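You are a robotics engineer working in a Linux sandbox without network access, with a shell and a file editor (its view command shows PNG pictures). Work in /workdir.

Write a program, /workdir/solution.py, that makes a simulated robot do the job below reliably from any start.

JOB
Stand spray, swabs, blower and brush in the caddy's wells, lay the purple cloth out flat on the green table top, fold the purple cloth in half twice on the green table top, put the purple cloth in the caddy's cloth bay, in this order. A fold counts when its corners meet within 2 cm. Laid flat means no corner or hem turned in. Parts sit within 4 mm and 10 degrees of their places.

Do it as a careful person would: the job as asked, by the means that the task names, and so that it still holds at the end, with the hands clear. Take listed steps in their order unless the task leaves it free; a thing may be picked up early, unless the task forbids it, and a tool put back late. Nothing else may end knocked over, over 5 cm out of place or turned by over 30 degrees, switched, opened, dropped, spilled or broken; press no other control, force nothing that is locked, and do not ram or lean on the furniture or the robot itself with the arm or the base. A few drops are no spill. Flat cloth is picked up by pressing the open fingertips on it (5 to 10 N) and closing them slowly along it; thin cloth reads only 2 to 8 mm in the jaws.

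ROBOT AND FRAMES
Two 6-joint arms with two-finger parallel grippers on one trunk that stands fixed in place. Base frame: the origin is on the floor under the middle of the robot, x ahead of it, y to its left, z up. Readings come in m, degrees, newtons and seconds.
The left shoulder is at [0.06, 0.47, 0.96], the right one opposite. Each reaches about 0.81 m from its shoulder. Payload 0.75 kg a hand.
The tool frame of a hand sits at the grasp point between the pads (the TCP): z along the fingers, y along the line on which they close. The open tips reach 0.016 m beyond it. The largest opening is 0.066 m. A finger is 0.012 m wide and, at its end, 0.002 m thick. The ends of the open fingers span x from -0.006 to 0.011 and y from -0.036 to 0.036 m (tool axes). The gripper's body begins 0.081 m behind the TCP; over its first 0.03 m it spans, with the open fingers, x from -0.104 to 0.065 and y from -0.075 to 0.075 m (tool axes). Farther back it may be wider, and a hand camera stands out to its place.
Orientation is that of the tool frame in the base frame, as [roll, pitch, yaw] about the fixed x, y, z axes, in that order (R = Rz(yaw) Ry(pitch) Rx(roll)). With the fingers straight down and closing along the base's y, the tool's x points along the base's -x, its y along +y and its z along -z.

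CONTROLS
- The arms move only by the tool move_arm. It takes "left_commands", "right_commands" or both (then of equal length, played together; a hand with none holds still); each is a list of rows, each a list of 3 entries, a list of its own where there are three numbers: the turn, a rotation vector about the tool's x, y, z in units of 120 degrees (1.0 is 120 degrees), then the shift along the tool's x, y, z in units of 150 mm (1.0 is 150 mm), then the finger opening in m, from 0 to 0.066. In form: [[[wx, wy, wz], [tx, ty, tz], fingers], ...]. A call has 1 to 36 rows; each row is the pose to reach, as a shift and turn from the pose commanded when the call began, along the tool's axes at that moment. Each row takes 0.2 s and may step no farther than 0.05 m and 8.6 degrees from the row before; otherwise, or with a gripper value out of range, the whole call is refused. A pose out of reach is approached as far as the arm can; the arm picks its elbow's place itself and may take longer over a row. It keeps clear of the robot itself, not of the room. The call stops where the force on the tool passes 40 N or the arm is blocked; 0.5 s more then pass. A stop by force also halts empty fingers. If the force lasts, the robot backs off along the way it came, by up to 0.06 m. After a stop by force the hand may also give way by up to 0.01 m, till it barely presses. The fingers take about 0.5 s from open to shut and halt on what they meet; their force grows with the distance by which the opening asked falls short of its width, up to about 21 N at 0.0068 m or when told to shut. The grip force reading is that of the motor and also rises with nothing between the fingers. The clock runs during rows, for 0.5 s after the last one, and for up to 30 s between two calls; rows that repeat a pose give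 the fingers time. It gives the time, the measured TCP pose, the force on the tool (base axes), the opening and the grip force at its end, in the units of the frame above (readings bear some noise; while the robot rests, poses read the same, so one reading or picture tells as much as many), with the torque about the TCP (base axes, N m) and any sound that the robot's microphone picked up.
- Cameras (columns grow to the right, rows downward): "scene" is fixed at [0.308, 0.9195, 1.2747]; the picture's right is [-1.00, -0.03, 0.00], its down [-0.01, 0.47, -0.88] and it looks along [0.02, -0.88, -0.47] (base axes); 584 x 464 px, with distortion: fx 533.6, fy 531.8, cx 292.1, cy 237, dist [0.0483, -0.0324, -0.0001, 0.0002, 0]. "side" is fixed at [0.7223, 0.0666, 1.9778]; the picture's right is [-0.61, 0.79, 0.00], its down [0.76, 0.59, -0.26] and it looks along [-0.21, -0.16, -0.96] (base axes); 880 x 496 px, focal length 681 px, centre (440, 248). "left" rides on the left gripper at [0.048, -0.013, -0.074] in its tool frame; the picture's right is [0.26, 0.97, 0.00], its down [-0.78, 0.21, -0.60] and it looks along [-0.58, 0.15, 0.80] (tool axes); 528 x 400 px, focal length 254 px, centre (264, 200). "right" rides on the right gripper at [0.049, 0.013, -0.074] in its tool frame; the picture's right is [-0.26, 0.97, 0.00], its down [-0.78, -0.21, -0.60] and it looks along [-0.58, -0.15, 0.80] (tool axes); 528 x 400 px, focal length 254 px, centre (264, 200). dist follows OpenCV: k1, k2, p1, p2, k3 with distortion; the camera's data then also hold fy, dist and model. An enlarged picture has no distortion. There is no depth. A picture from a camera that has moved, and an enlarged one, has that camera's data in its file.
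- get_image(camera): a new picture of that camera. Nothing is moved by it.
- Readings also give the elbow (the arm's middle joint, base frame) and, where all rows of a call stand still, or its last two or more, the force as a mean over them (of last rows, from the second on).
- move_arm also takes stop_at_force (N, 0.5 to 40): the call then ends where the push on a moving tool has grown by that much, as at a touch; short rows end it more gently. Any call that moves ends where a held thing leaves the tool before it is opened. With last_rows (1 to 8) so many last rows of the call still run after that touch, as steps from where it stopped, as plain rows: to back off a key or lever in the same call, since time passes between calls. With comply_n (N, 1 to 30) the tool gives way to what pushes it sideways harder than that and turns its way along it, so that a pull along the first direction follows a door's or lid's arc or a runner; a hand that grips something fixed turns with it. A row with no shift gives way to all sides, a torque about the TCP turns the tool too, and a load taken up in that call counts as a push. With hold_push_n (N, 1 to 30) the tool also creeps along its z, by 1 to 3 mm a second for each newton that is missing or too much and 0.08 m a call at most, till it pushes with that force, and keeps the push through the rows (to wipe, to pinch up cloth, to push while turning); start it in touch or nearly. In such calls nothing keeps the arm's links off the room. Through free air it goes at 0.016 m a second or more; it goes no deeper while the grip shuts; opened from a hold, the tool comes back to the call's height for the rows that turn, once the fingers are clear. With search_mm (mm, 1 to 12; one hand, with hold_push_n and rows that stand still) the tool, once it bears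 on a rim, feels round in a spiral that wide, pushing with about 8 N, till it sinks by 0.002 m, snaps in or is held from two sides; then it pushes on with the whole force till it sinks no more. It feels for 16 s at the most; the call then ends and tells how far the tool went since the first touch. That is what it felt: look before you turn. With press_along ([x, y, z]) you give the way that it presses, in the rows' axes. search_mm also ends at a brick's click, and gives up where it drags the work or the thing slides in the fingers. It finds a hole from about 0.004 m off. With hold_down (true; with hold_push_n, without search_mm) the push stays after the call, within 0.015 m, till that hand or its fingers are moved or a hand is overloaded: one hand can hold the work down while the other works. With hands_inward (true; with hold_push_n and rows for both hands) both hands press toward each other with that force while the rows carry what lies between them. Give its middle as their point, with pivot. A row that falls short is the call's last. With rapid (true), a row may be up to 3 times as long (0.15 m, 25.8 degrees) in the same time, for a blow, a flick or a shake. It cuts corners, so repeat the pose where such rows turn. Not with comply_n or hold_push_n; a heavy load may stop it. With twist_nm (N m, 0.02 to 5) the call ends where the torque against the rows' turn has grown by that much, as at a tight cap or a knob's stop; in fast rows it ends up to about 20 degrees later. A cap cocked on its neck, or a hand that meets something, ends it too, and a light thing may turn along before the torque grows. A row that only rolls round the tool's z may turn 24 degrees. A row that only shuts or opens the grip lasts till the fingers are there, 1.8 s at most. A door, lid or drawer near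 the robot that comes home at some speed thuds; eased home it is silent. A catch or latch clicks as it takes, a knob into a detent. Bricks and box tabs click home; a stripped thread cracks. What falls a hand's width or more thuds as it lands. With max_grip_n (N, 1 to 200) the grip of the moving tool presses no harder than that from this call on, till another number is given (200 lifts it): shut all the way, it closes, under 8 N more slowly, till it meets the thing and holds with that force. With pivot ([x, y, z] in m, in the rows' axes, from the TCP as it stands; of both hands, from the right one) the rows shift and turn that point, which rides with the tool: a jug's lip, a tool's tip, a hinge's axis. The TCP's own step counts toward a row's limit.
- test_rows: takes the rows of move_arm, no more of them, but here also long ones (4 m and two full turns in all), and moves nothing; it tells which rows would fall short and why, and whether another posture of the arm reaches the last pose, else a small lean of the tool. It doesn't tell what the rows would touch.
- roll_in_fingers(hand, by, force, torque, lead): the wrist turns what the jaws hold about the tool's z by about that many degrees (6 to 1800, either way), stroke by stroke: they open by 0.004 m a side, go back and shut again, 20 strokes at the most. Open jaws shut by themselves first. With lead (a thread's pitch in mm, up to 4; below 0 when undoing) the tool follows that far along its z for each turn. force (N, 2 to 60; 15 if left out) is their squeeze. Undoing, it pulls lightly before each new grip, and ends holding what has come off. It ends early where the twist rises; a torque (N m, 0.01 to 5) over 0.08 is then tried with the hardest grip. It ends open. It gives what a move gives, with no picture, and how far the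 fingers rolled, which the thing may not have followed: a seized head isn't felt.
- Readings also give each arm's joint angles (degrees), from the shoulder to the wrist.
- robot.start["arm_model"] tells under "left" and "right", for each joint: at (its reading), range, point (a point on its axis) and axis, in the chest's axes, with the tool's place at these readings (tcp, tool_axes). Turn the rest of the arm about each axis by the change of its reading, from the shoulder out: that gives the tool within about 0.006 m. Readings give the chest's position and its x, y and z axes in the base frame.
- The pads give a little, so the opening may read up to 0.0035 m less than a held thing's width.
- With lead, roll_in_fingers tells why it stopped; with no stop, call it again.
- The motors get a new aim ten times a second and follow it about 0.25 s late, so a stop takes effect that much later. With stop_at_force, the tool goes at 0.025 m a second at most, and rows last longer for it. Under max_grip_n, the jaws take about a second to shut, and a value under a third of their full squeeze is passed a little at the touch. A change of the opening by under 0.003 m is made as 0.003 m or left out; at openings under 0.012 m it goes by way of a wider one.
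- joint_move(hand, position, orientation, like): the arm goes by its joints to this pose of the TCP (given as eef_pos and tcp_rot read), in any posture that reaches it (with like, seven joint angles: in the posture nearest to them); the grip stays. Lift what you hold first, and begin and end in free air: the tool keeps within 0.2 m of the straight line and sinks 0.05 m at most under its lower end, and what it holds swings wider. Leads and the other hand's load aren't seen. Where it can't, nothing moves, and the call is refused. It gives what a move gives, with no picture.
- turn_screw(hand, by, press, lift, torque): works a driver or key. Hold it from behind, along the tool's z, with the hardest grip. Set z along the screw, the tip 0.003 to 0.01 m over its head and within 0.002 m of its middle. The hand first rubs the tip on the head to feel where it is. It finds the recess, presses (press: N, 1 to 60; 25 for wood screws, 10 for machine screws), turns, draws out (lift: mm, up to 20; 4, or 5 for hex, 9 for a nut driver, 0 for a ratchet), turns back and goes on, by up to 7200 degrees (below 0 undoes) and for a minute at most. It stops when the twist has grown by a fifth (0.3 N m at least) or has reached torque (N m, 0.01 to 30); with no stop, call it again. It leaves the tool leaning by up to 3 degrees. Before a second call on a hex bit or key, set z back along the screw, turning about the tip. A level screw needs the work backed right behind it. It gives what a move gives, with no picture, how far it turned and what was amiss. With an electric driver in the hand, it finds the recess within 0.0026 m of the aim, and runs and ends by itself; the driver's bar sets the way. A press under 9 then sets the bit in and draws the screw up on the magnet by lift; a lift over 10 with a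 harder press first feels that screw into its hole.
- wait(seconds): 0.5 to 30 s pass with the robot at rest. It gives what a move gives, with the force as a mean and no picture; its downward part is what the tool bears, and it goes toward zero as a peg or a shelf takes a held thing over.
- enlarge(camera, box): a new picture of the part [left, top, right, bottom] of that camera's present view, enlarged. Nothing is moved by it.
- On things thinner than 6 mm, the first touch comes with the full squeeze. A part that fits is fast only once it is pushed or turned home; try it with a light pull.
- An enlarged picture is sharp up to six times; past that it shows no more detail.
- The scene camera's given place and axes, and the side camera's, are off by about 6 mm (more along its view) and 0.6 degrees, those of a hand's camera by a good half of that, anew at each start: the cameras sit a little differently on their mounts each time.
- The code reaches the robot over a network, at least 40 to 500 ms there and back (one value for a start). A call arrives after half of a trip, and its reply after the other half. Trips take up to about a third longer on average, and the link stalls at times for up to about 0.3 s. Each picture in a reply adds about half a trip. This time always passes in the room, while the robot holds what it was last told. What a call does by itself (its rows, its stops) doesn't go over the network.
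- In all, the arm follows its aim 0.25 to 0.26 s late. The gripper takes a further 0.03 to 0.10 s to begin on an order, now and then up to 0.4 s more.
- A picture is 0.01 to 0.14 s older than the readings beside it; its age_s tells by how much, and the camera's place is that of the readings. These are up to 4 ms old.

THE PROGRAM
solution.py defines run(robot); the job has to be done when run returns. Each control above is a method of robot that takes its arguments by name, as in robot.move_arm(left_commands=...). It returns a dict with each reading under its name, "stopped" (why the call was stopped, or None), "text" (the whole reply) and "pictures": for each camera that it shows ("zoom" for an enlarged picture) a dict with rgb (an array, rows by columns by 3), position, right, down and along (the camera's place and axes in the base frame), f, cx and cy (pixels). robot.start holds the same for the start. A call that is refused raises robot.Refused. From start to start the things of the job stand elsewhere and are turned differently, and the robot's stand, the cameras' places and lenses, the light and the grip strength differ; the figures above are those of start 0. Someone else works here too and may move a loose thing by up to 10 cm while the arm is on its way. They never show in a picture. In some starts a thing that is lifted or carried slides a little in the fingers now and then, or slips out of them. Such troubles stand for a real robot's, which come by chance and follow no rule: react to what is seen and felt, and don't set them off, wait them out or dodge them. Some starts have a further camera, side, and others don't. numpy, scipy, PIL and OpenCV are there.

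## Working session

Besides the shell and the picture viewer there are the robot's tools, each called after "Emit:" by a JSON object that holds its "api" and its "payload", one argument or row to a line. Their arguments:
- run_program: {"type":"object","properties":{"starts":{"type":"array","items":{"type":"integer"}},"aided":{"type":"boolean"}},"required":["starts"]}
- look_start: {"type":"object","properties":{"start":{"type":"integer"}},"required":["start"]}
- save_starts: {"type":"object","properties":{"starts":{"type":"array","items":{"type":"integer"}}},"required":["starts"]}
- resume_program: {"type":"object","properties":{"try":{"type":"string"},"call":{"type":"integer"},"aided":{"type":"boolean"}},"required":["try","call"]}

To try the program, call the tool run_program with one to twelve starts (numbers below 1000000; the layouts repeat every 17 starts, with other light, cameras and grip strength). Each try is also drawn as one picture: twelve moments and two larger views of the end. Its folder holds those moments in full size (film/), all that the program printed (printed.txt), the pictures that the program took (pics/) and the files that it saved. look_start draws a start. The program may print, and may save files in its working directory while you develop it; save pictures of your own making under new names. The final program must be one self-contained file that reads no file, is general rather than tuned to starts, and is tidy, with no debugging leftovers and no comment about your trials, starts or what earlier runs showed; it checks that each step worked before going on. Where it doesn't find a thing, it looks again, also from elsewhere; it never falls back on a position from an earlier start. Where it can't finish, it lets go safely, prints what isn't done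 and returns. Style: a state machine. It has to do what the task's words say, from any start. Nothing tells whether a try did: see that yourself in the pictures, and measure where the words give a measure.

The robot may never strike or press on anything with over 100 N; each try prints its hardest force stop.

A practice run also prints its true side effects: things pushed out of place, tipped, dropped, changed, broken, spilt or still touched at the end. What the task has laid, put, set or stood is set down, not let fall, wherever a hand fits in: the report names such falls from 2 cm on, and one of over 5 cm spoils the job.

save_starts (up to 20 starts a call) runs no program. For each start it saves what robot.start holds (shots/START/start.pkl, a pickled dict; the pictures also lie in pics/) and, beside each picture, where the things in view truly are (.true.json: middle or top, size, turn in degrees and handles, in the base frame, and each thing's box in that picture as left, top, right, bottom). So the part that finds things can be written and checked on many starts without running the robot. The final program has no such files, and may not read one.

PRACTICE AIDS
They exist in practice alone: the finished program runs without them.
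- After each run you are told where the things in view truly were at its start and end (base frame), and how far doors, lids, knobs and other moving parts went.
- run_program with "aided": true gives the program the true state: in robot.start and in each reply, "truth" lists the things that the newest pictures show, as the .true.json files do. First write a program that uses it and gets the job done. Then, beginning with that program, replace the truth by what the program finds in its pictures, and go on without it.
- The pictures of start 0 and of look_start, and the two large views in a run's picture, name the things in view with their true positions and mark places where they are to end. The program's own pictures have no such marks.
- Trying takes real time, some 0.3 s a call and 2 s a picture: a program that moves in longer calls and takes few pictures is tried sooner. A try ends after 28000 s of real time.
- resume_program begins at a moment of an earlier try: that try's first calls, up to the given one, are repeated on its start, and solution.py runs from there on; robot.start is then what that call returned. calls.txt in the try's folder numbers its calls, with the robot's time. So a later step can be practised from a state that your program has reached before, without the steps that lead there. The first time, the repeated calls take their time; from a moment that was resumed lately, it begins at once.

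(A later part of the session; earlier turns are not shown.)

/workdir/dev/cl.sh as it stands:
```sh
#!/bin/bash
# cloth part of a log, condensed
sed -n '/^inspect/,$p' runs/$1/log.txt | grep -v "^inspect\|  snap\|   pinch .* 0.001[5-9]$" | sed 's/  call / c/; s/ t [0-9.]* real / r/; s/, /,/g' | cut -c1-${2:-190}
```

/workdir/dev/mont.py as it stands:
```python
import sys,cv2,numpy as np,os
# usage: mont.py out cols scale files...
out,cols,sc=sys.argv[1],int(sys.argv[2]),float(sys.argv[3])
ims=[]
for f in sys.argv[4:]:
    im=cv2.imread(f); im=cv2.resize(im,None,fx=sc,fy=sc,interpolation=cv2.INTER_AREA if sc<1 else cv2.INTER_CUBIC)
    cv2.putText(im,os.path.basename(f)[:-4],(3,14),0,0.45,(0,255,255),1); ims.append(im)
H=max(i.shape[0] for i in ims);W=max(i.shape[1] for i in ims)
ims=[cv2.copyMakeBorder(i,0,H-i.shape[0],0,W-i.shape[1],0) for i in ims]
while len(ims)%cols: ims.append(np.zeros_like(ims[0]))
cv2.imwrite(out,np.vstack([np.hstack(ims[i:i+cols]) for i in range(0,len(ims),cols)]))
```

View /workdir/dev/m.png

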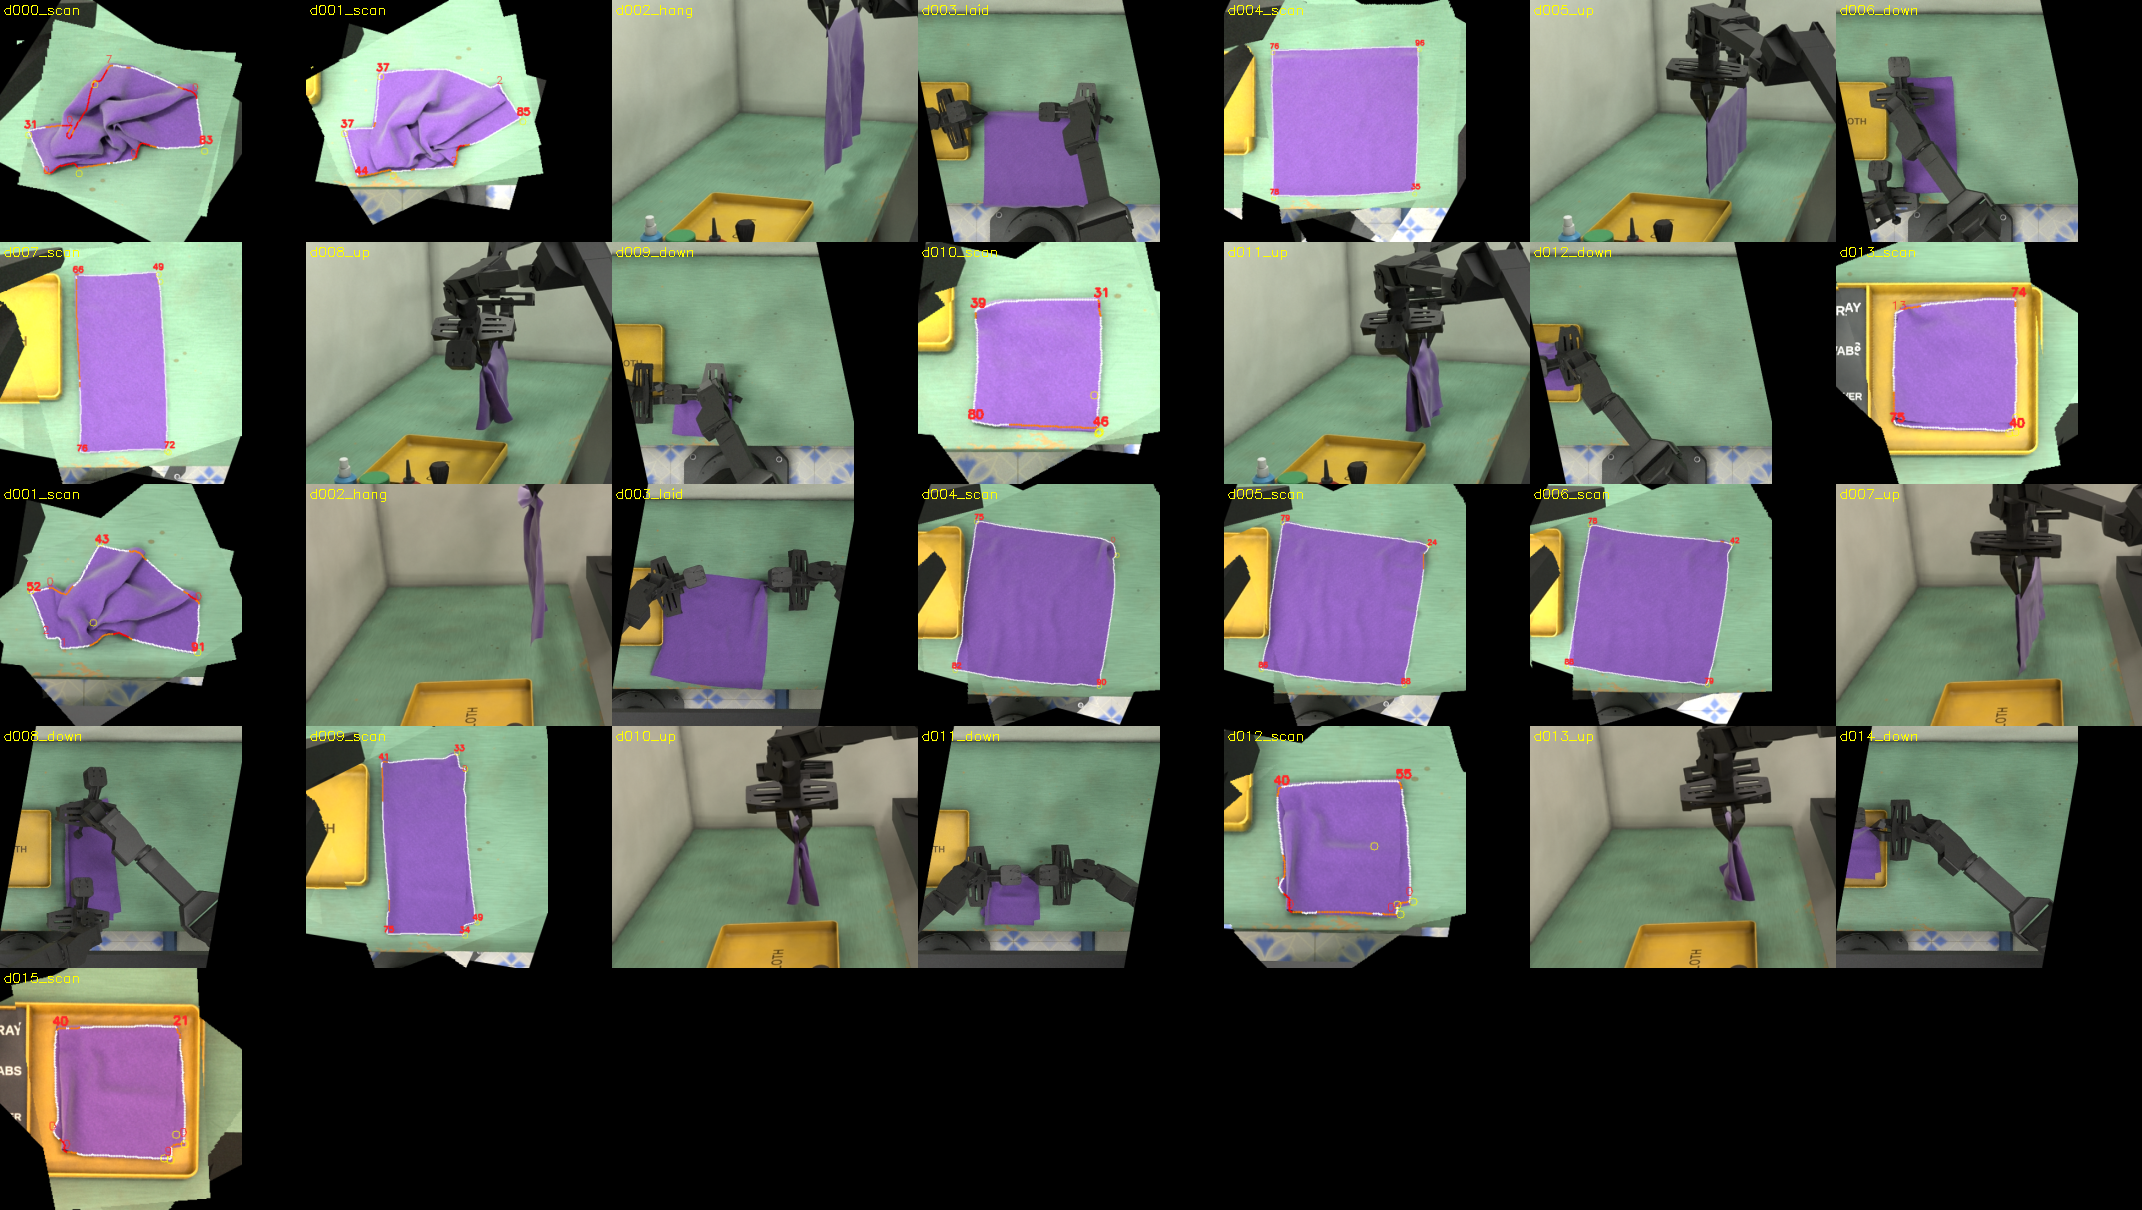

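```bash
cd /workdir && for s in 0 1 2 4; do echo "== $s"; dev/cl.sh 051_start$s 150 | grep -v "stretch"; done
```

```text
== 0
   scan d000 area 0.23  open 0.25 [[570,-188,1],[540,-271,1],[558,-431,1],[638,-223,1]]
spread c151 r6.9
   pair #1+63 q0.28 #3+4 q0.26 False
   shift [-0.16  0.17]
   scan d001 area 0.29  open 0.29 [[408,-21,1],[379,-105,0],[412,-276,1],[490,-41,2]]
spread c164 r9.3
   pair #1+63 q0.11 #3+3 q0.55 True
   pinch right [ 0.489 -0.07 ] yaw 13 lean 0 0.0021
   laid False short 0.132 t 298.6
trouble: the right hand did not get where it was sent
recover c186 r14.9
   !! move_arm stopped in row 4 (left hand): the force on the tool passed its limit at 40 N (the readings are from after the  []
   !! move_arm stopped in row 7 (left hand): the force on the tool passed its limit at 40 N (the readings are from after the  []
trouble: the left hand was stopped on its way (stopped in row 7 (left hand): the force on the tool passed its limit at 40 N (the readings are from aft
recover c191 r15.5
   !! move_arm stopped in row 3 (left hand): the force on the tool passed its limit at 40 N (the readings are from after the  []
trouble: the left hand was stopped on its way (stopped in row 3 (left hand): the force on the tool passed its limit at 40 N (the readings are from aft
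recover c194 r15.6
   !! move_arm stopped in row 4 (left hand): the force on the tool passed its limit at 40 N (the readings are from after the  []
trouble: the left hand was stopped on its way (stopped in row 4 (left hand): the force on the tool passed its limit at 40 N (the readings are from aft
recover c195 r15.6
   !! move_arm stopped in row 4 (left hand): the force on the tool passed its limit at 40 N (the readings are from after the  []
trouble: the left hand was stopped on its way (stopped in row 4 (left hand): the force on the tool passed its limit at 40 N (the readings are from aft
recover c196 r15.7
   scan d004 area 0.39 PART open 0.41 [[323,-4,0],[309,-27,-167],[337,-184,-63],[540,-113,1]]
spread c204 r16.0
   scan d005 area 0.48  open 0.5 [[357,1,1],[309,-6,-126],[326,-180,-42],[577,-121,1]]
spread c219 r17.1
   scan d006 area 0.57  open 0.58 [[386,-4,1],[308,-10,-86],[324,-187,1],[622,-120,1]]
spread c234 r18.2
   scan d007 area 0.61  open 0.61 [[415,-16,1],[301,-29,-47],[373,-196,1],[665,-107,1]]
spread c248 r19.2
   scan d008 area 0.64  open 0.62 [[451,-25,1],[310,-45,0],[424,-206,1],[707,-95,1]]
     sheet [287,263,216,317] fill 0.87 lacks [19,71,7,-2] raised [1,10,3,3] at [439,-214] pairs [143,184,197,265,304,400]
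spread c263 r20.4
   scan d009 area 0.64  open 0.62 [[480,-28,1],[341,-63,1],[464,-212,1],[739,-86,1]]
     sheet [293,259,216,315] fill 0.87 lacks [15,74,4,-1] raised [1,11,0,3] at [480,-221] pairs [144,185,193,265,302,399]
spread c278 r21.5
   pair #1+10 q0.56 #2+26 q0.45 True
   pinch right [ 0.501 -0.201] yaw -53 lean 0 0.0021
   laid True short 0.132 t 554.8
   scan d012 area 0.75  open 0.74 [[370,-20,4],[632,-31,15],[599,-196,12],[372,-238,2]]
     sheet [287,254,287,252] fill 0.99 lacks [2,0,1,19] raised [2,2,1,3] at [371,-269] pairs [168,218,231,262,289,333]
spread c315 r27.0
   pair #0+11 q0.81 #3+27 q0.90 True
   laid True short 0.132 t 647.2
   scan d015 area 0.73  open 0.7 [[630,-26,9],[368,-33,1],[368,-241,1],[595,-239,7]]
     sheet [257,289,256,253] fill 1.01 lacks [2,5,2,0] raised [9,2,1,1] at [382,-282] pairs [208,216,227,262,306,340]
spread c350 r30.7
   pair #1+11 q0.79 #0+34 q0.53 False
   shift [-0.03 -0.07]
   scan d016 area 0.73  open 0.7 [[592,-92,9],[334,-103,1],[337,-311,1],[561,-306,6]]
     sheet [259,285,261,253] fill 1.01 lacks [2,4,2,3] raised [8,2,1,1] at [350,-354] pairs [208,217,224,258,305,336]
spread c363 r31.3
   pair #1+11 q0.84 #0+34 q0.12 True
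   laid False short 0.132 t 758.8
   scan d019 area 0.90  open 0.87 [[674,-261,19],[649,1,1],[346,-31,1],[389,-298,20]]
     sheet [281,306,275,311] fill 1.00 lacks [3,1,4,3] raised [2,1,3,1] at [383,-296] pairs [264,271,288,304,396,402]
spread c402 r34.5
   pair #2+12 q0.62 #1+12 q0.51 False
   shift [-0.01  -0.085]
   scan d020 area 0.90 PART open 0.88 [[661,-340,19],[636,-78,1],[336,-108,1],[376,-379,20]]
     sheet [281,302,291,307] fill 1.00 lacks [2,4,4,10] raised [3,0,2,1] at [375,-388] pairs [264,275,287,302,398,400]
smooth c415 r35.0
   smoothed 3 0.045
   scan d021 area 0.90 PART open 0.87 [[661,-340,19],[636,-78,1],[336,-107,1],[376,-374,14]]
     sheet [283,302,286,307] fill 1.00 lacks [3,1,4,5] raised [3,0,1,1] at [374,-383] pairs [264,271,287,302,394,401]
spread c427 r35.6
   pair #2+11 q0.83 #1+10 q0.37 True
   pinch left [ 0.371 -0.125] yaw -21 lean 43 0.0021
   pinch right [ 0.629 -0.101] yaw 15 lean 30 0.0023
   laid False short 0.132 t 906.8
   scan d024 area 0.97  open 0.93 [[364,-313,1],[672,-299,6],[666,4,9],[362,-12,1]]
     sheet [310,294,307,302] fill 1.01 lacks [3,-10,7,2] raised [3,0,0,1] at [376,-308] pairs [301,303,304,308,423,437]
smooth c466 r41.2
   smoothed 2 0.045
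   scan d025 area 0.96  open 0.93 [[364,-313,1],[672,-299,6],[666,4,9],[363,-15,1]]
     sheet [310,290,305,304] fill 1.01 lacks [2,-11,7,3] raised [3,2,1,1] at [373,-307] pairs [298,303,303,308,420,437]
spread c479 r41.9
   pair #3+11 q0.28 #2+12 q0.48 False
   shift [-0.02 -0.1 ]
   scan d026 area 0.98  open 0.95 [[343,-415,1],[653,-396,6],[639,-92,10],[340,-108,1]]
     sheet [309,296,316,301] fill 1.01 lacks [2,-5,8,2] raised [2,0,2,1] at [356,-411] pairs [300,305,307,311,426,438]
fold c494 r42.7
   scan d027 area 0.98  open 0.94 [[344,-334,1],[649,-314,6],[636,-9,11],[337,-29,1]]
   nearer [-0.0011  0.0855] misfit 0.0028
   widths [0.0019,0.0019]
END TIMEUP
== 1
   scan d000 area 0.23  open 0.24 [[617,-190,1],[559,-250,1],[529,-404,1],[669,-250,1]]
spread c196 r8.8
   pair #3+2 q0.42 #2+2 q0.83 False
   shift [-0.23  0.13]
   scan d001 area 0.25  open 0.25 [[397,-72,1],[336,-126,1],[332,-304,1],[454,-110,2]]
spread c210 r11.4
   pair #0+1 q0.80 #2+2 q0.43 True
   pinch right [ 0.358 -0.286] yaw 103 lean 20 0.0034
   laid False short 0.108 t 380.0
   scan d004 area 0.63  open 0.61 [[589,-46,1],[317,-182,1],[542,-382,1],[534,-101,1]]
spread c247 r18.9
   pair #1+3 q0.45 #0+2 q0.63 False
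   shift [-0.03 -0.01]
   scan d005 area 0.66 PART open 0.64 [[570,-52,1],[293,-190,1],[519,-390,1],[533,-103,0]]
spread c260 r19.8
   pair #1+3 q0.36 #0+4 q0.65 False
   pair #0+4 q0.65 #1+3 q0.36 False
   pair #1+3 q0.36 #2+4 q0.33 True
   laid True short 0.108 t 499.1
   scan d008 area 0.93 PART open 0.89 [[296,-78,1],[562,-61,13],[580,-372,3],[318,-383,1]]
     sheet [315,287,305,287] fill 1.01 lacks [3,0,0,1] raised [1,0,1,1] at [322,-382] pairs [262,267,306,312,404,409]
spread c296 r25.6
   pair #0+5 q0.89 #3+3 q0.92 True
   laid True short 0.108 t 590.0
   scan d011 area 0.94 PART open 0.91 [[571,-65,10],[309,-70,1],[318,-383,1],[577,-374,8]]
     sheet [314,288,311,288] fill 1.01 lacks [1,1,1,2] raised [2,0,0,1] at [318,-381] pairs [259,262,309,313,405,406]
spread c332 r30.1
   pair #1+3 q0.90 #2+3 q0.80 True
   pinch right [ 0.347 -0.37 ] yaw 88 lean 0 0.0022
   laid True short 0.108 t 679.8
   scan d014 area 0.91 PART open 0.88 [[301,-93,1],[565,-67,14],[580,-371,10],[338,-402,1]]
     sheet [311,290,311,271] fill 1.01 lacks [-1,1,3,2] raised [1,0,1,1] at [340,-400] pairs [244,265,304,311,394,405]
spread c368 r33.6
   pair #0+5 q0.75 #3+3 q0.88 True
   laid True short 0.108 t 774.8
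   scan d017 area 0.93 PART open 0.9 [[557,-60,8],[298,-77,1],[319,-386,6],[579,-368,12]]
     sheet [311,287,311,287] fill 1.01 lacks [1,0,2,4] raised [2,0,0,2] at [317,-387] pairs [260,261,309,310,403,405]
spread c405 r36.9
   pair #1+4 q0.83 #0+32 q0.32 True
   pinch left [ 0.321 -0.103] yaw -11 lean 37 0.0022
   pinch right [ 0.58  -0.085] yaw 4 lean 20 0.004
   laid False short 0.108 t 862.3
   scan d020 area 0.85  open 0.82 [[561,-309,1],[562,-57,1],[300,-71,3],[314,-330,12]]
     sheet [286,293,285,275] fill 1.01 lacks [-1,4,4,1] raised [3,0,1,1] at [314,-353] pairs [248,252,259,262,353,369]
spread c442 r43.1
   pair #2+2 q0.84 #1+28 q0.91 True
   pinch left [ 0.321 -0.097] yaw -12 lean 30 0.0022
   pinch right [ 0.575 -0.086] yaw 19 lean 20 0.0025
END TIMEUP
== 2
   scan d000 area 0.17  open 0.19 [[556,-132,1],[506,-196,1],[427,-345,1],[577,-259,2]]
spread c197 r8.6
   pair #0+5 q0.51 #3+29 q0.41 False
   shift [-0.085  0.125]
   scan d001 area 0.18  open 0.2 [[461,-6,1],[414,-71,0],[357,-247,1],[492,-131,0]]
spread c210 r10.5
   pair #1+55 q0.68 #3+23 q0.29 True
   pinch right [ 0.486 -0.151] yaw -46 lean 20 0.0029
   laid False short 0.120 t 363.3
   scan d004 area 0.80  open 0.78 [[631,-9,1],[403,-47,1],[422,-351,1],[640,-288,1]]
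     sheet [318,272,302,230] fill 1.00 lacks [6,1,4,1] raised [8,0,2,1] at [428,-348] pairs [227,232,279,304,338,401]
spread c253 r18.6
   pair #1+6 q0.56 #2+6 q0.92 True
   pinch right [ 0.454 -0.335] yaw 94 lean 0 0.0022
   laid True short 0.120 t 450.9
   scan d007 area 0.89  open 0.86 [[374,11,1],[639,-11,29],[611,-299,2],[375,-295,1]]
     sheet [283,310,270,307] fill 1.01 lacks [0,3,5,1] raised [3,3,4,0] at [383,-297] pairs [236,268,291,306,389,390]
spread c291 r24.5
   pair #0+6 q0.64 #1+31 q0.48 False
   shift [-0.03  -0.105]
   scan d008 area 0.90  open 0.86 [[339,-94,1],[604,-110,29],[582,-401,2],[348,-405,1]]
     sheet [313,280,315,266] fill 1.01 lacks [1,-8,1,5] raised [2,0,2,1] at [355,-408] pairs [234,267,293,311,391,392]
spread c305 r25.5
   pair #0+7 q0.85 #3+7 q0.49 True
   pinch left [ 0.374 -0.103] yaw -86 lean 20 0.0014
   laid True short 0.120 t 566.6
   scan d011 area 0.86  open 0.83 [[600,-23,2],[396,-8,1],[378,-318,1],[615,-329,3]]
     sheet [252,312,277,308] fill 1.01 lacks [2,4,4,-1] raised [4,4,5,2] at [381,-316] pairs [204,237,306,311,369,388]
spread c343 r29.9
   pair #0+54 q0.25 #3+44 q0.86 False
   shift [-0.035  0.   ]
   scan d012 area 0.86  open 0.83 [[564,-26,2],[362,-6,1],[339,-321,1],[576,-332,3]]
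     sheet [251,315,278,309] fill 1.00 lacks [2,4,4,1] raised [6,1,2,3] at [341,-316] pairs [202,237,306,315,370,389]
spread c357 r30.6
   pair #1+8 q0.49 #2+7 q0.80 True
   pinch right [ 0.373 -0.307] yaw 86 lean 0 0.0014
   laid True short 0.120 t 688.6
   scan d015 area 0.89  open 0.86 [[395,7,1],[626,-16,7],[611,-316,2],[373,-300,1]]
     sheet [274,310,274,310] fill 1.01 lacks [0,5,3,1] raised [5,2,2,1] at [379,-300] pairs [232,238,301,308,381,388]
spread c394 r33.6
   pair #0+6 q0.75 #1+44 q0.65 False
   shift [-0.03  -0.095]
   scan d016 area 0.89  open 0.87 [[360,-88,1],[589,-105,7],[580,-411,2],[341,-399,1]]
     sheet [267,316,273,316] fill 1.01 lacks [-6,4,4,1] raised [0,2,2,1] at [349,-401] pairs [230,238,306,311,384,390]
spread c407 r34.2
   pair #0+7 q0.78 #3+6 q0.79 True
   pinch left [ 0.394 -0.1  ] yaw -92 lean 30 0.0026
   pinch right [ 0.376 -0.389] yaw 82 lean 0 0.0014
   laid True short 0.120 t 795.3
   scan d019 area 0.86  open 0.83 [[602,-10,10],[391,2,5],[377,-303,1],[616,-313,3]]
     sheet [254,308,276,313] fill 1.01 lacks [2,2,3,2] raised [6,1,2,3] at [384,-302] pairs [212,238,303,305,370,386]
spread c443 r37.4
   pair #1+5 q0.72 #2+8 q0.69 True
   laid True short 0.120 t 888.0
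   scan d022 area 0.89  open 0.86 [[398,7,1],[624,-15,5],[608,-319,2],[370,-299,1]]
     sheet [274,309,274,312] fill 1.01 lacks [1,6,4,2] raised [2,2,2,1] at [376,-300] pairs [227,238,305,308,382,387]
spread c479 r43.0
   pair #1+44 q0.93 #2+42 q0.89 False
   shift [-0.03  -0.015]
   scan d023 area 0.89  open 0.87 [[372,-6,1],[596,-30,4],[577,-335,2],[340,-317,1]]
     sheet [270,315,276,310] fill 1.01 lacks [1,7,4,2] raised [3,2,3,1] at [344,-316] pairs [225,238,306,312,384,387]
spread c493 r43.7
   pair #1+44 q0.57 #2+41 q0.92 False
   pair #0+4 q0.44 #1+44 q0.57 True
   pinch right [ 0.624 -0.055] yaw 16 lean 43 0.0029
END TIMEUP
== 4
   scan d000 area 0.19  open 0.21 [[492,-93,1],[477,-179,0],[478,-327,1],[581,-168,1]]
spread c166 r7.7
   pair #0+1 q0.51 #3+1 q0.24 False
   shift [-0.13   0.085]
   scan d001 area 0.21  open 0.22 [[363,-7,2],[343,-92,1],[381,-254,1],[456,-74,1]]
spread c179 r9.3
   pair #0+0 q0.48 #3+0 q0.38 True
   pinch left [ 0.346 -0.031] yaw -57 lean 20 0.0083
   pinch right [ 0.443 -0.101] yaw -4 lean 20 0.002
   !! move_arm stopped in row 5 (left hand): the held thing left the tool; the commanded pose is now the measured one []
trouble: the cloth was not carried to the end (stopped in row 5 (left hand): the held thing left the tool; the commanded pose is now the measured one)
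recover c193 r12.3
   scan d002 area 0.32  open 0.33 [[423,-144,3],[292,-188,-61],[481,-169,1],[511,-141,5]]
spread c206 r13.8
   scan d003 area 0.41  open 0.4 [[453,-138,1],[282,-227,-33],[544,-169,1],[570,-135,17]]
     sheet [304,182,304,121] fill 0.86 lacks [17,42,15,5] raised [8,0,2,5] at [261,-233] pairs [45,96,118,196,271,306]
spread c219 r14.9
   scan d004 area 0.45  open 0.45 [[504,-122,1],[292,-234,1],[594,-173,1],[637,-144,1]]
spread c233 r15.9
   pair #0+112 q0.00 #3+1 q0.31 True
   pinch right [ 0.622 -0.17 ] yaw -5 lean 20 0.002
   laid False short 0.060 t 460.3
   scan d007 area 0.70  open 0.68 [[471,-88,1],[429,25,14],[363,-254,1],[654,-302,4]]
     sheet [218,295,282,310] fill 0.90 lacks [34,5,-2,3] raised [3,0,4,5] at [368,-249] pairs [121,199,282,287,296,397]
spread c274 r23.0
   pair #2+4 q0.60 #3+0 q0.33 False
   shift [-0.065 -0.04 ]
   scan d008 area 0.82  open 0.8 [[461,-93,1],[365,10,2],[297,-297,1],[607,-343,7]]
     sheet [247,314,314,307] fill 0.92 lacks [40,4,2,4] raised [10,0,1,2] at [298,-292] pairs [141,262,289,313,314,428]
spread c287 r23.9
   pair #1+1 q0.62 #2+4 q0.93 True
   laid True short 0.060 t 577.5
   scan d011 area 0.93  open 0.91 [[331,0,2],[592,-12,12],[588,-319,3],[321,-313,1]]
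     sheet [282,310,290,307] fill 1.01 lacks [-2,1,3,0] raised [2,0,1,1] at [320,-310] pairs [262,266,307,313,405,410]
spread c324 r28.2
   pair #1+24 q0.44 #2+24 q0.94 False
   pair #0+1 q0.70 #3+2 q0.89 True
   laid True short 0.060 t 670.7
   scan d014 area 0.93  open 0.91 [[583,-7,10],[323,1,1],[313,-313,1],[576,-314,7]]
     sheet [283,314,288,309] fill 1.01 lacks [-1,2,4,1] raised [1,0,1,1] at [311,-311] pairs [260,263,307,314,405,408]
spread c360 r31.6
   pair #0+26 q0.89 #3+24 q0.89 False
   pair #1+1 q0.59 #0+26 q0.89 True
   pinch right [ 0.593 -0.034] yaw 15 lean 37 0.0043
   laid False short 0.060 t 758.2
   scan d017 area 0.89  open 0.87 [[633,-264,7],[597,-13,0],[321,-3,1],[325,-267,8]]
     sheet [279,308,284,313] fill 0.98 lacks [3,17,4,1] raised [2,9,0,1] at [320,-285] pairs [254,264,276,308,372,407]
spread c397 r35.2
   pair #2+1 q0.74 #3+23 q0.81 True
   laid True short 0.060 t 849.7
   scan d020 area 0.81  open 0.8 [[327,-267,1],[324,-10,2],[583,-4,2],[560,-264,17]]
     sheet [280,284,282,267] fill 1.01 lacks [-2,-1,5,2] raised [6,2,1,1] at [323,-289] pairs [234,257,259,262,347,367]
spread c433 r39.8
   pair #1+3 q0.59 #2+25 q0.76 True
   pinch left [ 0.336 -0.034] yaw -1 lean 20 0.002
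   pinch right [ 0.594 -0.033] yaw 18 lean 37 0.002
   laid False short 0.060 t 937.6
   scan d023 area 0.87  open 0.85 [[317,-15,6],[617,-13,2],[636,-274,15],[374,-307,1]]
     sheet [273,300,281,298] fill 1.01 lacks [-7,5,3,15] raised [1,2,0,1] at [327,-294] pairs [263,264,298,300,382,411]
spread c472 r44.4
   pair #0+1 q0.78 #1+6 q0.00 True
END TIMEUP
```

```bash
cd /workdir && for s in 6 8 9 12 14; do echo "== $s"; dev/cl.sh 051_start$s 140 | grep -v "stretch\|^spread"; done
```

```text
== 6
   scan d000 area 0.20  open 0.21 [[431,-247,1],[417,-344,1],[446,-514,1],[497,-344,1]]
   pair #3+2 q0.11 #2+1 q0.81 False
   shift [-0.13   0.185]
   scan d001 area 0.22  open 0.24 [[295,-62,1],[286,-165,1],[322,-333,1],[369,-162,2]]
   pair #0+3 q0.59 #2+3 q0.93 True
   pinch right [ 0.348 -0.314] yaw 106 lean 20 0.0021
   laid True short 0.072 t 355.9
   scan d004 area 0.41  open 0.42 [[476,-72,1],[226,-187,1],[437,-352,1],[392,-249,1]]
   scan d005 area 0.51 PART open 0.52 [[491,-35,1],[232,-190,1],[438,-353,1],[416,-249,1]]
   scan d006 area 0.53  open 0.53 [[523,-35,1],[257,-177,1],[449,-364,1],[437,-248,1]]
   pair #1+4 q0.03 #0+4 q0.33 False
   shift [-0.015 -0.03 ]
   scan d007 area 0.54 PART open 0.54 [[506,-56,1],[243,-207,1],[437,-390,1],[419,-275,1]]
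   pair #1+3 q0.04 #0+4 q0.44 False
   pair #1+29 q0.00 #0+4 q0.44 False
   pair #1+3 q0.04 #0+36 q0.00 False
   pair #1+109 q0.00 #0+4 q0.44 False
   pair #1+29 q0.00 #0+36 q0.00 False
   pair #0+4 q0.44 #1+3 q0.04 False
   pair #0+4 q0.44 #1+29 q0.00 False
   pair #1+109 q0.00 #0+36 q0.00 False
trouble: no two corners of the cloth can be taken
recover c276 r20.4
   scan d008 area 0.54  open 0.54 [[506,-56,1],[243,-207,1],[437,-390,1],[419,-275,1]]
   pair #1+3 q0.04 #0+4 q0.51 False
   pair #1+28 q0.00 #0+4 q0.51 False
   pair #1+3 q0.04 #0+39 q0.00 False
   pair #1+112 q0.00 #0+4 q0.51 False
   pair #0+4 q0.51 #1+3 q0.04 False
   pair #1+28 q0.00 #0+39 q0.00 False
   pair #0+4 q0.51 #1+28 q0.00 False
   pair #1+112 q0.00 #0+39 q0.00 False
trouble: no two corners of the cloth can be taken
recover c283 r20.6
   scan d009 area 0.54  open 0.54 [[506,-56,1],[243,-207,1],[437,-390,1],[419,-275,1]]
   pair #1+4 q0.04 #0+4 q0.44 False
   pair #1+32 q0.00 #0+4 q0.44 False
   pair #1+4 q0.04 #0+38 q0.00 False
   pair #1+115 q0.00 #0+4 q0.44 False
   pair #1+32 q0.00 #0+38 q0.00 False
   pair #0+4 q0.44 #1+4 q0.04 False
   pair #0+4 q0.44 #1+32 q0.00 False
   pair #1+115 q0.00 #0+38 q0.00 False
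trouble: no two corners of the cloth can be taken
recover c290 r20.9
   scan d010 area 0.54  open 0.54 [[506,-56,1],[243,-207,1],[437,-390,1],[419,-275,1]]
   pair #1+3 q0.03 #0+4 q0.49 False
   pair #1+30 q0.00 #0+4 q0.49 False
   pair #1+110 q0.00 #0+4 q0.49 False
   pair #0+4 q0.49 #1+3 q0.03 False
   pair #0+4 q0.49 #1+30 q0.00 False
   pair #1+110 q0.00 #0+73 q0.00 False
   pair #0+4 q0.49 #1+110 q0.00 False
   pair #1+30 q0.00 #2+27 q0.00 True
   pinch left [ 0.293 -0.193] yaw -76 lean 37 0.0021
   pinch right [ 0.451 -0.362] yaw -46 lean 0 0.0033
   laid True short 0.072 t 542.3
   scan d013 area 0.68  open 0.66 [[306,-94,1],[509,-73,2],[486,-360,5],[398,-382,1]]
     sheet [307,248,289,209] fill 0.96 lacks [4,-9,3,21] raised [4,0,1,2] at [359,-380] pairs [91,204,288,303,321,329]
   pair #0+4 q0.87 #1+60 q0.61 True
   !! move_arm stopped in row 2 (right hand): the held thing left the tool; the commanded pose is now the measured one []
   pinch right [ 0.554 -0.087] yaw 23 lean 10 0.0006
trouble: the cloth was not carried to the end (it slipped out)
recover c351 r29.3
   scan d014 area 0.26  open 0.27 [[483,-91,13],[386,-160,1],[343,-142,1],[249,-153,7]]
   pair #2+45 q0.00 #0+117 q0.24 True
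   pinch left [ 0.325 -0.132] yaw -31 lean 30 0.0021
   !! move_arm stopped in row 2 (right hand): the held thing left the tool; the commanded pose is now the measured one []
   pinch right [ 0.468 -0.192] yaw -31 lean 0 0.0
   laid False short 0.072 t 721.1
   scan d017 area 0.38 PART open 0.38 [[460,-277,1],[368,-262,1],[496,-111,1],[460,-66,22]]
     sheet [142,261,194,256] fill 0.86 lacks [16,32,4,9] raised [2,2,1,5] at [369,-266] pairs [61,93,170,198,212,218]
   pair #3+12 q0.24 #1+2 q0.63 False
   shift [-0.12 -0.02]
   scan d018 area 0.41  open 0.41 [[351,-295,1],[246,-282,1],[401,-127,1],[375,-73,22]]
   pair #3+63 q0.12 #1+2 q0.68 True
   pinch left [ 0.418 -0.093] yaw -101 lean 43 0.0036
   pinch right [ 0.278 -0.284] yaw 65 lean 0 0.0021
   laid True short 0.072 t 841.1
   scan d021 area 0.36  open 0.36 [[364,-175,3],[521,-349,5],[424,-110,1],[483,-114,39]]
   pair #0+3 q0.81 #3+64 q0.00 False
   shift [-0.12  -0.005]
   scan d022 area 0.40  open 0.39 [[248,-176,1],[399,-362,5],[355,-96,2],[411,-119,39]]
   pair #0+4 q0.84 #2+4 q0.67 False
   pair #0+4 q0.84 #3+63 q0.00 False
   pair #0+4 q0.84 #3+65 q0.01 False
   pair #2+4 q0.67 #0+4 q0.84 False
   pair #0+4 q0.84 #1+37 q0.03 True
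END TIMEUP
== 8
   scan d000 area 0.26  open 0.27 [[638,-183,1],[605,-268,1],[596,-415,1],[701,-301,2]]
   pair #3+50 q0.39 #2+1 q0.54 False
   shift [-0.235  0.12 ]
   scan d001 area 0.27  open 0.28 [[402,-65,1],[365,-149,0],[389,-317,1],[470,-180,2]]
   pair #3+51 q0.30 #2+2 q0.89 False
   pair #0+0 q0.15 #2+2 q0.89 True
   pinch left [ 0.38  -0.091] yaw -93 lean 20 0.0022
   !! move_arm stopped in row 2 (right hand): the held thing left the tool; the commanded pose is now the measured one []
   pinch right [ 0.413 -0.301] yaw 96 lean 20 0.0
   laid True short 0.180 t 469.0
   scan d004 area 0.46  open 0.46 [[592,-45,5],[441,-152,1],[643,-380,1],[541,-125,1]]
     sheet [271,236,300,140] fill 0.85 lacks [25,12,24,1] raised [5,1,1,2] at [412,-176] pairs [95,104,185,275,305,339]
   pair #1+0 q0.45 #2+1 q0.41 False
   shift [-0.1  -0.02]
   scan d005 area 0.51 PART open 0.5 [[537,-75,7],[351,-169,1],[539,-407,1],[478,-143,1]]
     sheet [244,263,313,150] fill 0.88 lacks [34,1,37,2] raised [5,0,1,2] at [308,-189] pairs [90,130,208,271,303,332]
   pair #1+1 q0.47 #2+0 q0.73 True
   pinch right [ 0.545 -0.379] yaw -33 lean 0 0.002
   laid True short 0.180 t 605.7
   scan d008 area 0.86 PART open 0.83 [[359,-70,1],[591,-66,4],[611,-368,8],[364,-362,1]]
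     sheet [309,271,292,277] fill 1.01 lacks [11,1,1,-1] raised [3,0,1,1] at [369,-362] pairs [232,247,292,303,373,390]
   pair #0+1 q0.90 #1+40 q0.92 True
   laid False short 0.180 t 687.7
   scan d011 area 0.86  open 0.83 [[649,-51,1],[669,-287,6],[359,-310,3],[342,-79,1]]
     sheet [270,306,264,311] fill 1.00 lacks [1,1,2,1] raised [2,0,1,1] at [361,-341] pairs [232,237,308,311,388,389]
   pair #3+1 q0.69 #0+1 q0.65 True
   laid False short 0.180 t 788.1
   scan d014 area 0.98 PART open 0.95 [[665,-366,1],[356,-365,1],[353,-67,3],[655,-52,1]]
     sheet [310,314,299,308] fill 0.99 lacks [3,15,0,2] raised [2,0,1,1] at [357,-366] pairs [298,302,309,314,432,433]
smooth c417 r36.7
   scan d015 area 0.97 PART open 0.96 [[665,-449,1],[355,-447,1],[355,-144,3],[657,-137,1]]
     sheet [315,307,309,305] fill 0.98 lacks [5,30,0,2] raised [1,0,1,0] at [359,-452] pairs [302,303,310,312,433,435]
smooth c430 r37.3
   smoothed 1 0.078
   scan d016 area 0.98 PART open 0.95 [[664,-451,1],[356,-447,1],[360,-141,3],[665,-147,1]]
     sheet [315,311,304,303] fill 0.99 lacks [23,1,2,4] raised [0,1,1,1] at [359,-452] pairs [304,305,306,308,431,434]
smooth c449 r38.9
   smoothed 0 0.064
   scan d017 area 0.99 PART open 0.96 [[663,-458,1],[356,-447,1],[371,-136,3],[677,-155,1]]
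     sheet [316,314,306,300] fill 1.00 lacks [16,1,2,3] raised [0,1,1,1] at [356,-449] pairs [303,307,307,311,434,435]
smooth c468 r40.2
   smoothed 0 0.051
   scan d018 area 0.99 PART open 0.96 [[662,-462,1],[355,-445,1],[378,-134,3],[685,-162,1]]
     sheet [315,315,307,297] fill 1.00 lacks [15,2,3,3] raised [0,1,1,1] at [355,-447] pairs [301,307,308,312,434,435]
   pair #2+2 q0.86 #1+0 q0.88 True
   pinch right [ 0.382 -0.436] yaw 86 lean 0 0.0012
   laid True short 0.180 t 1035.0
END TIMEUP
== 9
   scan d000 area 0.21  open 0.23 [[523,-244,1],[482,-350,1],[535,-486,1],[568,-311,1]]
   pair #3+4 q0.24 #2+2 q0.67 False
   shift [-0.175  0.185]
   scan d001 area 0.23  open 0.24 [[351,-61,1],[303,-164,1],[385,-310,1],[397,-118,2]]
   pair #3+4 q0.39 #2+2 q0.79 True
   pinch left [ 0.376 -0.14 ] yaw -72 lean 30 0.002
   pinch right [ 0.411 -0.291] yaw 105 lean 20 0.0022
   laid False short 0.120 t 339.9
   scan d004 area 0.95  open 0.93 [[310,-18,1],[266,-291,-1],[564,-353,5],[621,-57,4]]
     sheet [307,275,315,313] fill 1.00 lacks [4,-3,1,17] raised [1,0,1,2] at [269,-293] pairs [277,301,304,313,420,425]
   scan d005 area 0.93  open 0.92 [[348,-26,1],[314,-294,1],[614,-350,6],[658,-52,4]]
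     sheet [304,274,315,313] fill 0.99 lacks [4,1,1,19] raised [1,1,1,3] at [321,-296] pairs [270,301,305,311,419,421]
   pair #0+4 q0.89 #3+2 q0.89 True
   laid False short 0.120 t 480.0
   scan d008 area 0.94  open 0.92 [[587,-64,1],[314,-61,1],[303,-366,1],[614,-367,1]]
     sheet [285,307,309,307] fill 0.99 lacks [0,4,7,4] raised [5,1,1,0] at [302,-369] pairs [273,304,305,311,415,429]
smooth c273 r23.6
   smoothed 2 0.045
   scan d009 area 0.93  open 0.91 [[586,-63,1],[314,-61,1],[304,-363,1],[614,-367,1]]
     sheet [284,306,308,309] fill 0.99 lacks [-1,4,5,6] raised [5,1,1,0] at [304,-367] pairs [272,302,305,310,412,429]
smooth c286 r24.5
   scan d010 area 0.94  open 0.92 [[569,-137,1],[310,-138,1],[304,-444,1],[615,-441,1]]
     sheet [309,279,316,306] fill 0.99 lacks [4,-3,6,7] raised [0,0,1,1] at [305,-452] pairs [259,306,307,311,406,430]
   pair #1+5 q0.56 #0+30 q0.48 False
   shift [-0.01   0.045]
   scan d011 area 0.95  open 0.93 [[559,-94,1],[300,-94,1],[296,-401,1],[604,-401,2]]
     sheet [313,278,311,308] fill 1.00 lacks [5,-2,6,5] raised [1,3,1,1] at [296,-405] pairs [259,307,308,310,404,432]
   pair #1+5 q0.54 #0+27 q0.72 True
   laid False short 0.120 t 657.2
   scan d014 area 0.90  open 0.89 [[574,-343,1],[611,-49,1],[309,-51,1],[312,-360,1]]
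     sheet [255,305,308,304] fill 1.02 lacks [0,1,5,3] raised [2,0,1,1] at [313,-359] pairs [263,296,302,309,394,431]
   pair #2+5 q0.68 #1+1 q0.37 True
   pinch left [ 0.324 -0.082] yaw 2 lean 20 0.002
   pinch right [ 0.607 -0.078] yaw 11 lean 30 0.002
   laid False short 0.120 t 760.5
   scan d017 area 0.92  open 0.9 [[304,-347,1],[607,-357,1],[628,-74,1],[321,-44,1]]
     sheet [305,305,276,311] fill 0.99 lacks [8,2,2,-4] raised [1,1,0,2] at [310,-351] pairs [284,303,303,308,424,424]
   pair #3+5 q0.94 #2+2 q0.57 True
   pinch left [ 0.334 -0.075] yaw -2 lean 30 0.002
   pinch right [ 0.605 -0.098] yaw -1 lean 30 0.002
   laid False short 0.120 t 853.4
   scan d020 area 1.00  open 0.97 [[317,-49,1],[300,-357,1],[608,-373,9],[628,-63,1]]
     sheet [314,306,306,311] fill 1.00 lacks [8,1,2,1] raised [1,0,1,2] at [305,-358] pairs [308,309,311,311,436,440]
smooth c428 r37.2
   scan d021 area 1.00  open 0.98 [[319,-135,1],[300,-446,1],[611,-460,10],[626,-151,1]]
     sheet [305,311,308,314] fill 1.00 lacks [5,1,2,2] raised [0,1,1,2] at [305,-449] pairs [307,309,311,312,437,440]
fold c441 r38.0
   scan d022 area 1.00  open 0.98 [[287,-49,1],[269,-362,0],[576,-377,10],[596,-71,1]]
   nearer [-0.0315  0.0854] misfit 0.0016
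   pinch left [ 0.446 -0.077] yaw -94 lean 37 0.002
   pinch right [ 0.427 -0.356] yaw -94 lean 0 0.002
   widths [0.0018,0.002]
   scan d025 area 0.51  open 0.5 [[304,-219,2],[618,-213,1],[622,-195,1],[308,-218,1]]
     sheet [157,315,151,312] fill 1.01 lacks [5,-2,0,-1] raised [1,1,2,1] at [310,-220] pairs [4,18,310,314,315,319]
fold c479 r42.3
   pinch right [ 0.464 -0.193] yaw -87 lean 0 0.0025
   pinch left [ 0.458 -0.083] yaw -87 lean 37 0.0023
   widths [0.0023,0.0025]
END TIMEUP
== 12
   scan d000 area 0.22  open 0.24 [[477,-71,1],[452,-148,1],[435,-321,5],[565,-163,1]]
   pair #0+2 q0.75 #3+28 q0.03 True
   pinch right [ 0.566 -0.192] yaw -41 lean 0 0.002
   laid False short 0.024 t 355.8
   scan d003 area 0.84  open 0.81 [[570,-16,1],[276,-95,2],[355,-394,1],[488,-298,1]]
     sheet [318,293,309,230] fill 1.00 lacks [18,-6,5,1] raised [11,0,1,1] at [354,-390] pairs [164,293,294,304,309,435]
   pair #1+4 q0.61 #2+3 q0.93 True
   laid True short 0.024 t 454.9
   scan d006 area 0.91  open 0.88 [[271,-27,4],[536,-16,14],[527,-322,2],[293,-334,1]]
     sheet [310,290,310,271] fill 1.01 lacks [-2,0,4,7] raised [1,2,0,3] at [291,-333] pairs [234,265,306,308,391,400]
   pair #0+4 q0.77 #1+24 q0.16 True
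   pinch left [ 0.284 -0.05 ] yaw 0 lean 20 0.0023
   pinch right [ 0.544 -0.039] yaw 17 lean 20 0.0023
   laid False short 0.024 t 557.2
   scan d009 area 0.92  open 0.89 [[567,-4,2],[590,-263,6],[281,-287,6],[260,-33,1]]
     sheet [281,312,284,312] fill 1.01 lacks [2,0,8,1] raised [2,1,1,3] at [281,-311] pairs [255,260,308,310,402,402]
smooth c267 r30.1
   smoothed 2 0.045
   scan d010 area 0.92  open 0.89 [[567,-4,2],[590,-263,6],[281,-287,6],[263,-33,1]]
     sheet [282,310,282,313] fill 1.01 lacks [1,1,8,2] raised [2,1,2,3] at [281,-311] pairs [255,260,305,310,400,402]
   pair #0+2 q0.73 #1+24 q0.83 True
   pinch left [ 0.542 -0.021] yaw -72 lean 37 0.002
   laid False short 0.024 t 702.0
   scan d013 area 0.91  open 0.89 [[575,-13,1],[574,-272,3],[269,-258,2],[265,-13,1]]
     sheet [312,276,314,281] fill 1.00 lacks [-2,7,7,-1] raised [1,0,3,1] at [257,-284] pairs [245,259,305,310,392,403]
   pair #0+2 q0.71 #1+24 q0.87 True
   pinch right [ 0.547 -0.285] yaw 90 lean 0 0.0079
   laid False short 0.024 t 796.2
   scan d016 area 0.85  open 0.83 [[573,-7,1],[543,-267,1],[283,-271,2],[264,-23,1]]
     sheet [282,283,279,288] fill 1.02 lacks [1,-18,7,6] raised [2,2,0,3] at [276,-295] pairs [249,260,262,309,371,392]
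smooth c357 r38.6
   smoothed 2 0.045
   scan d017 area 0.85  open 0.83 [[573,-7,1],[543,-267,1],[283,-271,2],[266,-25,1]]
     sheet [283,284,278,287] fill 1.02 lacks [0,-18,10,4] raised [2,2,1,3] at [277,-295] pairs [247,260,262,307,368,392]
   pair #3+5 q0.22 #0+2 q0.53 True
   pinch right [ 0.552 -0.028] yaw 4 lean 30 0.0023
   laid False short 0.024 t 933.8
   scan d020 area 1.00  open 0.97 [[559,-310,6],[257,-298,12],[257,9,1],[571,-1,1]]
     sheet [313,309,313,304] fill 1.01 lacks [3,3,7,-4] raised [2,0,2,1] at [246,-294] pairs [302,307,309,314,432,439]
smooth c409 r44.0
   smoothed 2 0.045
   scan d021 area 1.00  open 0.97 [[559,-310,6],[257,-298,10],[257,9,1],[571,-1,1]]
     sheet [312,309,312,304] fill 1.01 lacks [2,4,6,-4] raised [1,0,2,1] at [246,-293] pairs [302,307,309,314,432,439]
fold c423 r44.7
END TIMEUP
== 14
   !! move_arm stopped in row 23 (right hand): the arm was blocked (upper arm on something outside); the commanded pose is no []
trouble: the right hand was stopped on its way (stopped in row 23 (right hand): the arm was blocked (upper arm on something outside); the co
recover c146 r7.3
   !! move_arm stopped in row 4 (right hand): the arm was blocked (upper arm on something outside); the commanded pose is now []
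trouble: the right hand was stopped on its way (stopped in row 4 (right hand): the arm was blocked (upper arm on something outside); the com
recover c147 r7.4
   !! move_arm stopped in row 4 (right hand): the arm was blocked (upper arm on something outside); the commanded pose is now []
trouble: the right hand was stopped on its way (stopped in row 4 (right hand): the arm was blocked (upper arm on something outside); the com
recover c148 r7.4
   !! move_arm stopped in row 4 (right hand): the arm was blocked; the commanded pose is now the measured one []
trouble: the right hand was stopped on its way (stopped in row 4 (right hand): the arm was blocked; the commanded pose is now the measured o
recover c149 r7.4
   scan d000 area 0.25  open 0.26 [[383,-98,1],[347,-183,0],[339,-329,1],[453,-202,1]]
   pair #0+4 q0.33 #2+4 q0.75 True
   pinch left [ 0.366 -0.116] yaw -70 lean 30 0.0014
   laid True short 0.000 t 291.1
   scan d003 area 0.34  open 0.36 [[503,-22,2],[271,-126,1],[481,-269,1],[351,-159,1]]
   pair #1+4 q0.40 #0+116 q0.00 False
   shift [-0.05  0.01]
   scan d004 area 0.35  open 0.36 [[458,-13,1],[219,-115,1],[430,-262,1],[300,-149,1]]
   pair #1+5 q0.34 #0+26 q0.33 True
   laid False short 0.000 t 388.6
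   scan d007 area 0.92  open 0.89 [[554,-277,22],[524,-30,1],[247,27,4],[264,-278,20]]
     sheet [280,298,316,302] fill 1.00 lacks [-1,12,8,9] raised [9,2,0,4] at [259,-282] pairs [250,283,290,306,360,433]
smooth c231 r20.2
   smoothed 0 0.045
   smoothed 1 0.045
   smoothed 2 0.045
   smoothed 3 0.045
   scan d008 area 0.92  open 0.88 [[565,-276,5],[527,-32,1],[252,25,1],[259,-281,10]]
     sheet [285,291,310,309] fill 1.00 lacks [1,10,12,4] raised [2,1,0,2] at [258,-280] pairs [246,281,306,306,366,434]
   pair #2+6 q0.94 #3+3 q0.70 True
   pinch left [0.283 0.008] yaw -111 lean 0 0.0022
   pinch right [ 0.285 -0.266] yaw 90 lean 10 0.0022
   laid True short 0.000 t 543.1
   scan d011 area 0.82  open 0.8 [[261,-324,6],[276,-27,15],[487,-36,1],[472,-300,2]]
     sheet [307,258,311,256] fill 1.00 lacks [8,10,14,1] raised [4,3,0,1] at [262,-320] pairs [212,213,264,297,336,366]
   pair #1+27 q0.00 #0+4 q0.74 True
   pinch right [ 0.289 -0.309] yaw 90 lean 0 0.0014
   laid True short 0.000 t 604.5
   scan d014 area 0.75  open 0.73 [[474,-312,4],[471,-32,19],[321,12,1],[309,-287,1]]
     sheet [227,310,238,315] fill 1.00 lacks [6,3,7,-1] raised [4,0,2,7] at [276,-286] pairs [158,167,280,299,303,358]
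   pair #2+19 q0.10 #3+22 q0.46 False
   shift [ 0.   -0.04]
   scan d015 area 0.75  open 0.73 [[474,-350,5],[469,-66,19],[319,-23,1],[313,-322,1]]
     sheet [222,314,236,319] fill 1.00 lacks [6,3,11,0] raised [4,0,1,5] at [278,-326] pairs [157,163,284,299,301,361]
   pair #2+18 q0.28 #1+55 q0.09 True
   pinch left [ 0.313 -0.041] yaw -4 lean 30 0.002
   pinch right [ 0.498 -0.057] yaw -4 lean 10 0.0022
   laid False short 0.000 t 707.1
   scan d018 area 0.70  open 0.69 [[251,-214,8],[534,-166,24],[547,-17,1],[257,-31,1]]
     sheet [228,300,231,309] fill 0.97 lacks [18,3,3,1] raised [4,3,4,1] at [257,-252] pairs [151,183,288,289,309,355]
   pair #3+12 q0.15 #2+28 q0.61 True
   pinch right [ 0.536 -0.02 ] yaw 33 lean 20 0.0022
   laid False short 0.000 t 783.8
   scan d021 area 0.90  open 0.87 [[255,-5,1],[276,-310,1],[525,-304,1],[532,-27,0]]
     sheet [300,283,312,280] fill 1.00 lacks [1,5,4,8] raised [1,2,0,2] at [275,-313] pairs [249,277,279,306,382,403]
smooth c401 r36.9
   smoothed 3 0.045
   scan d022 area 0.90  open 0.87 [[255,-5,1],[275,-311,1],[525,-304,1],[532,-27,0]]
     sheet [303,286,308,277] fill 1.00 lacks [1,7,4,4] raised [1,2,0,1] at [277,-309] pairs [250,277,279,307,383,403]
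   pair #0+7 q0.91 #3+22 q0.23 True
   pinch right [ 0.519 -0.032] yaw 29 lean 20 0.0036
   laid False short 0.000 t 895.7
   scan d025 area 0.88  open 0.85 [[542,-2,3],[249,-43,0],[252,-284,1],[542,-269,1]]
     sheet [284,309,284,301] fill 0.97 lacks [6,1,14,5] raised [4,3,2,1] at [253,-310] pairs [241,267,290,295,370,404]
smooth c446 r43.7
   smoothed 0 0.045
   smoothed 2 0.045
   scan d026 area 0.87  open 0.84 [[541,-3,2],[254,-44,1],[252,-284,1],[541,-266,1]]
     sheet [283,307,283,304] fill 0.97 lacks [8,1,17,6] raised [5,3,1,1] at [253,-311] pairs [240,263,289,290,363,402]
   pair #1+12 q0.00 #0+6 q0.54 True
END TIMEUP
```

```bash
cd /workdir && python3 dev/mont.py dev/m.png 10 0.45 $(for s in 0 1 2 4; do ls runs/051_start$s/d*scan.png | head -20 | awk -v s=$s '{a[NR]=$0} END{n=0; for(i=2;i<=NR && n<10;i++){ if(s==0 && i>3 && i<8) continue; print a[i]; n++}; for(;n<10;n++) print a[NR]}'; done)
```

```text
(no output)
```

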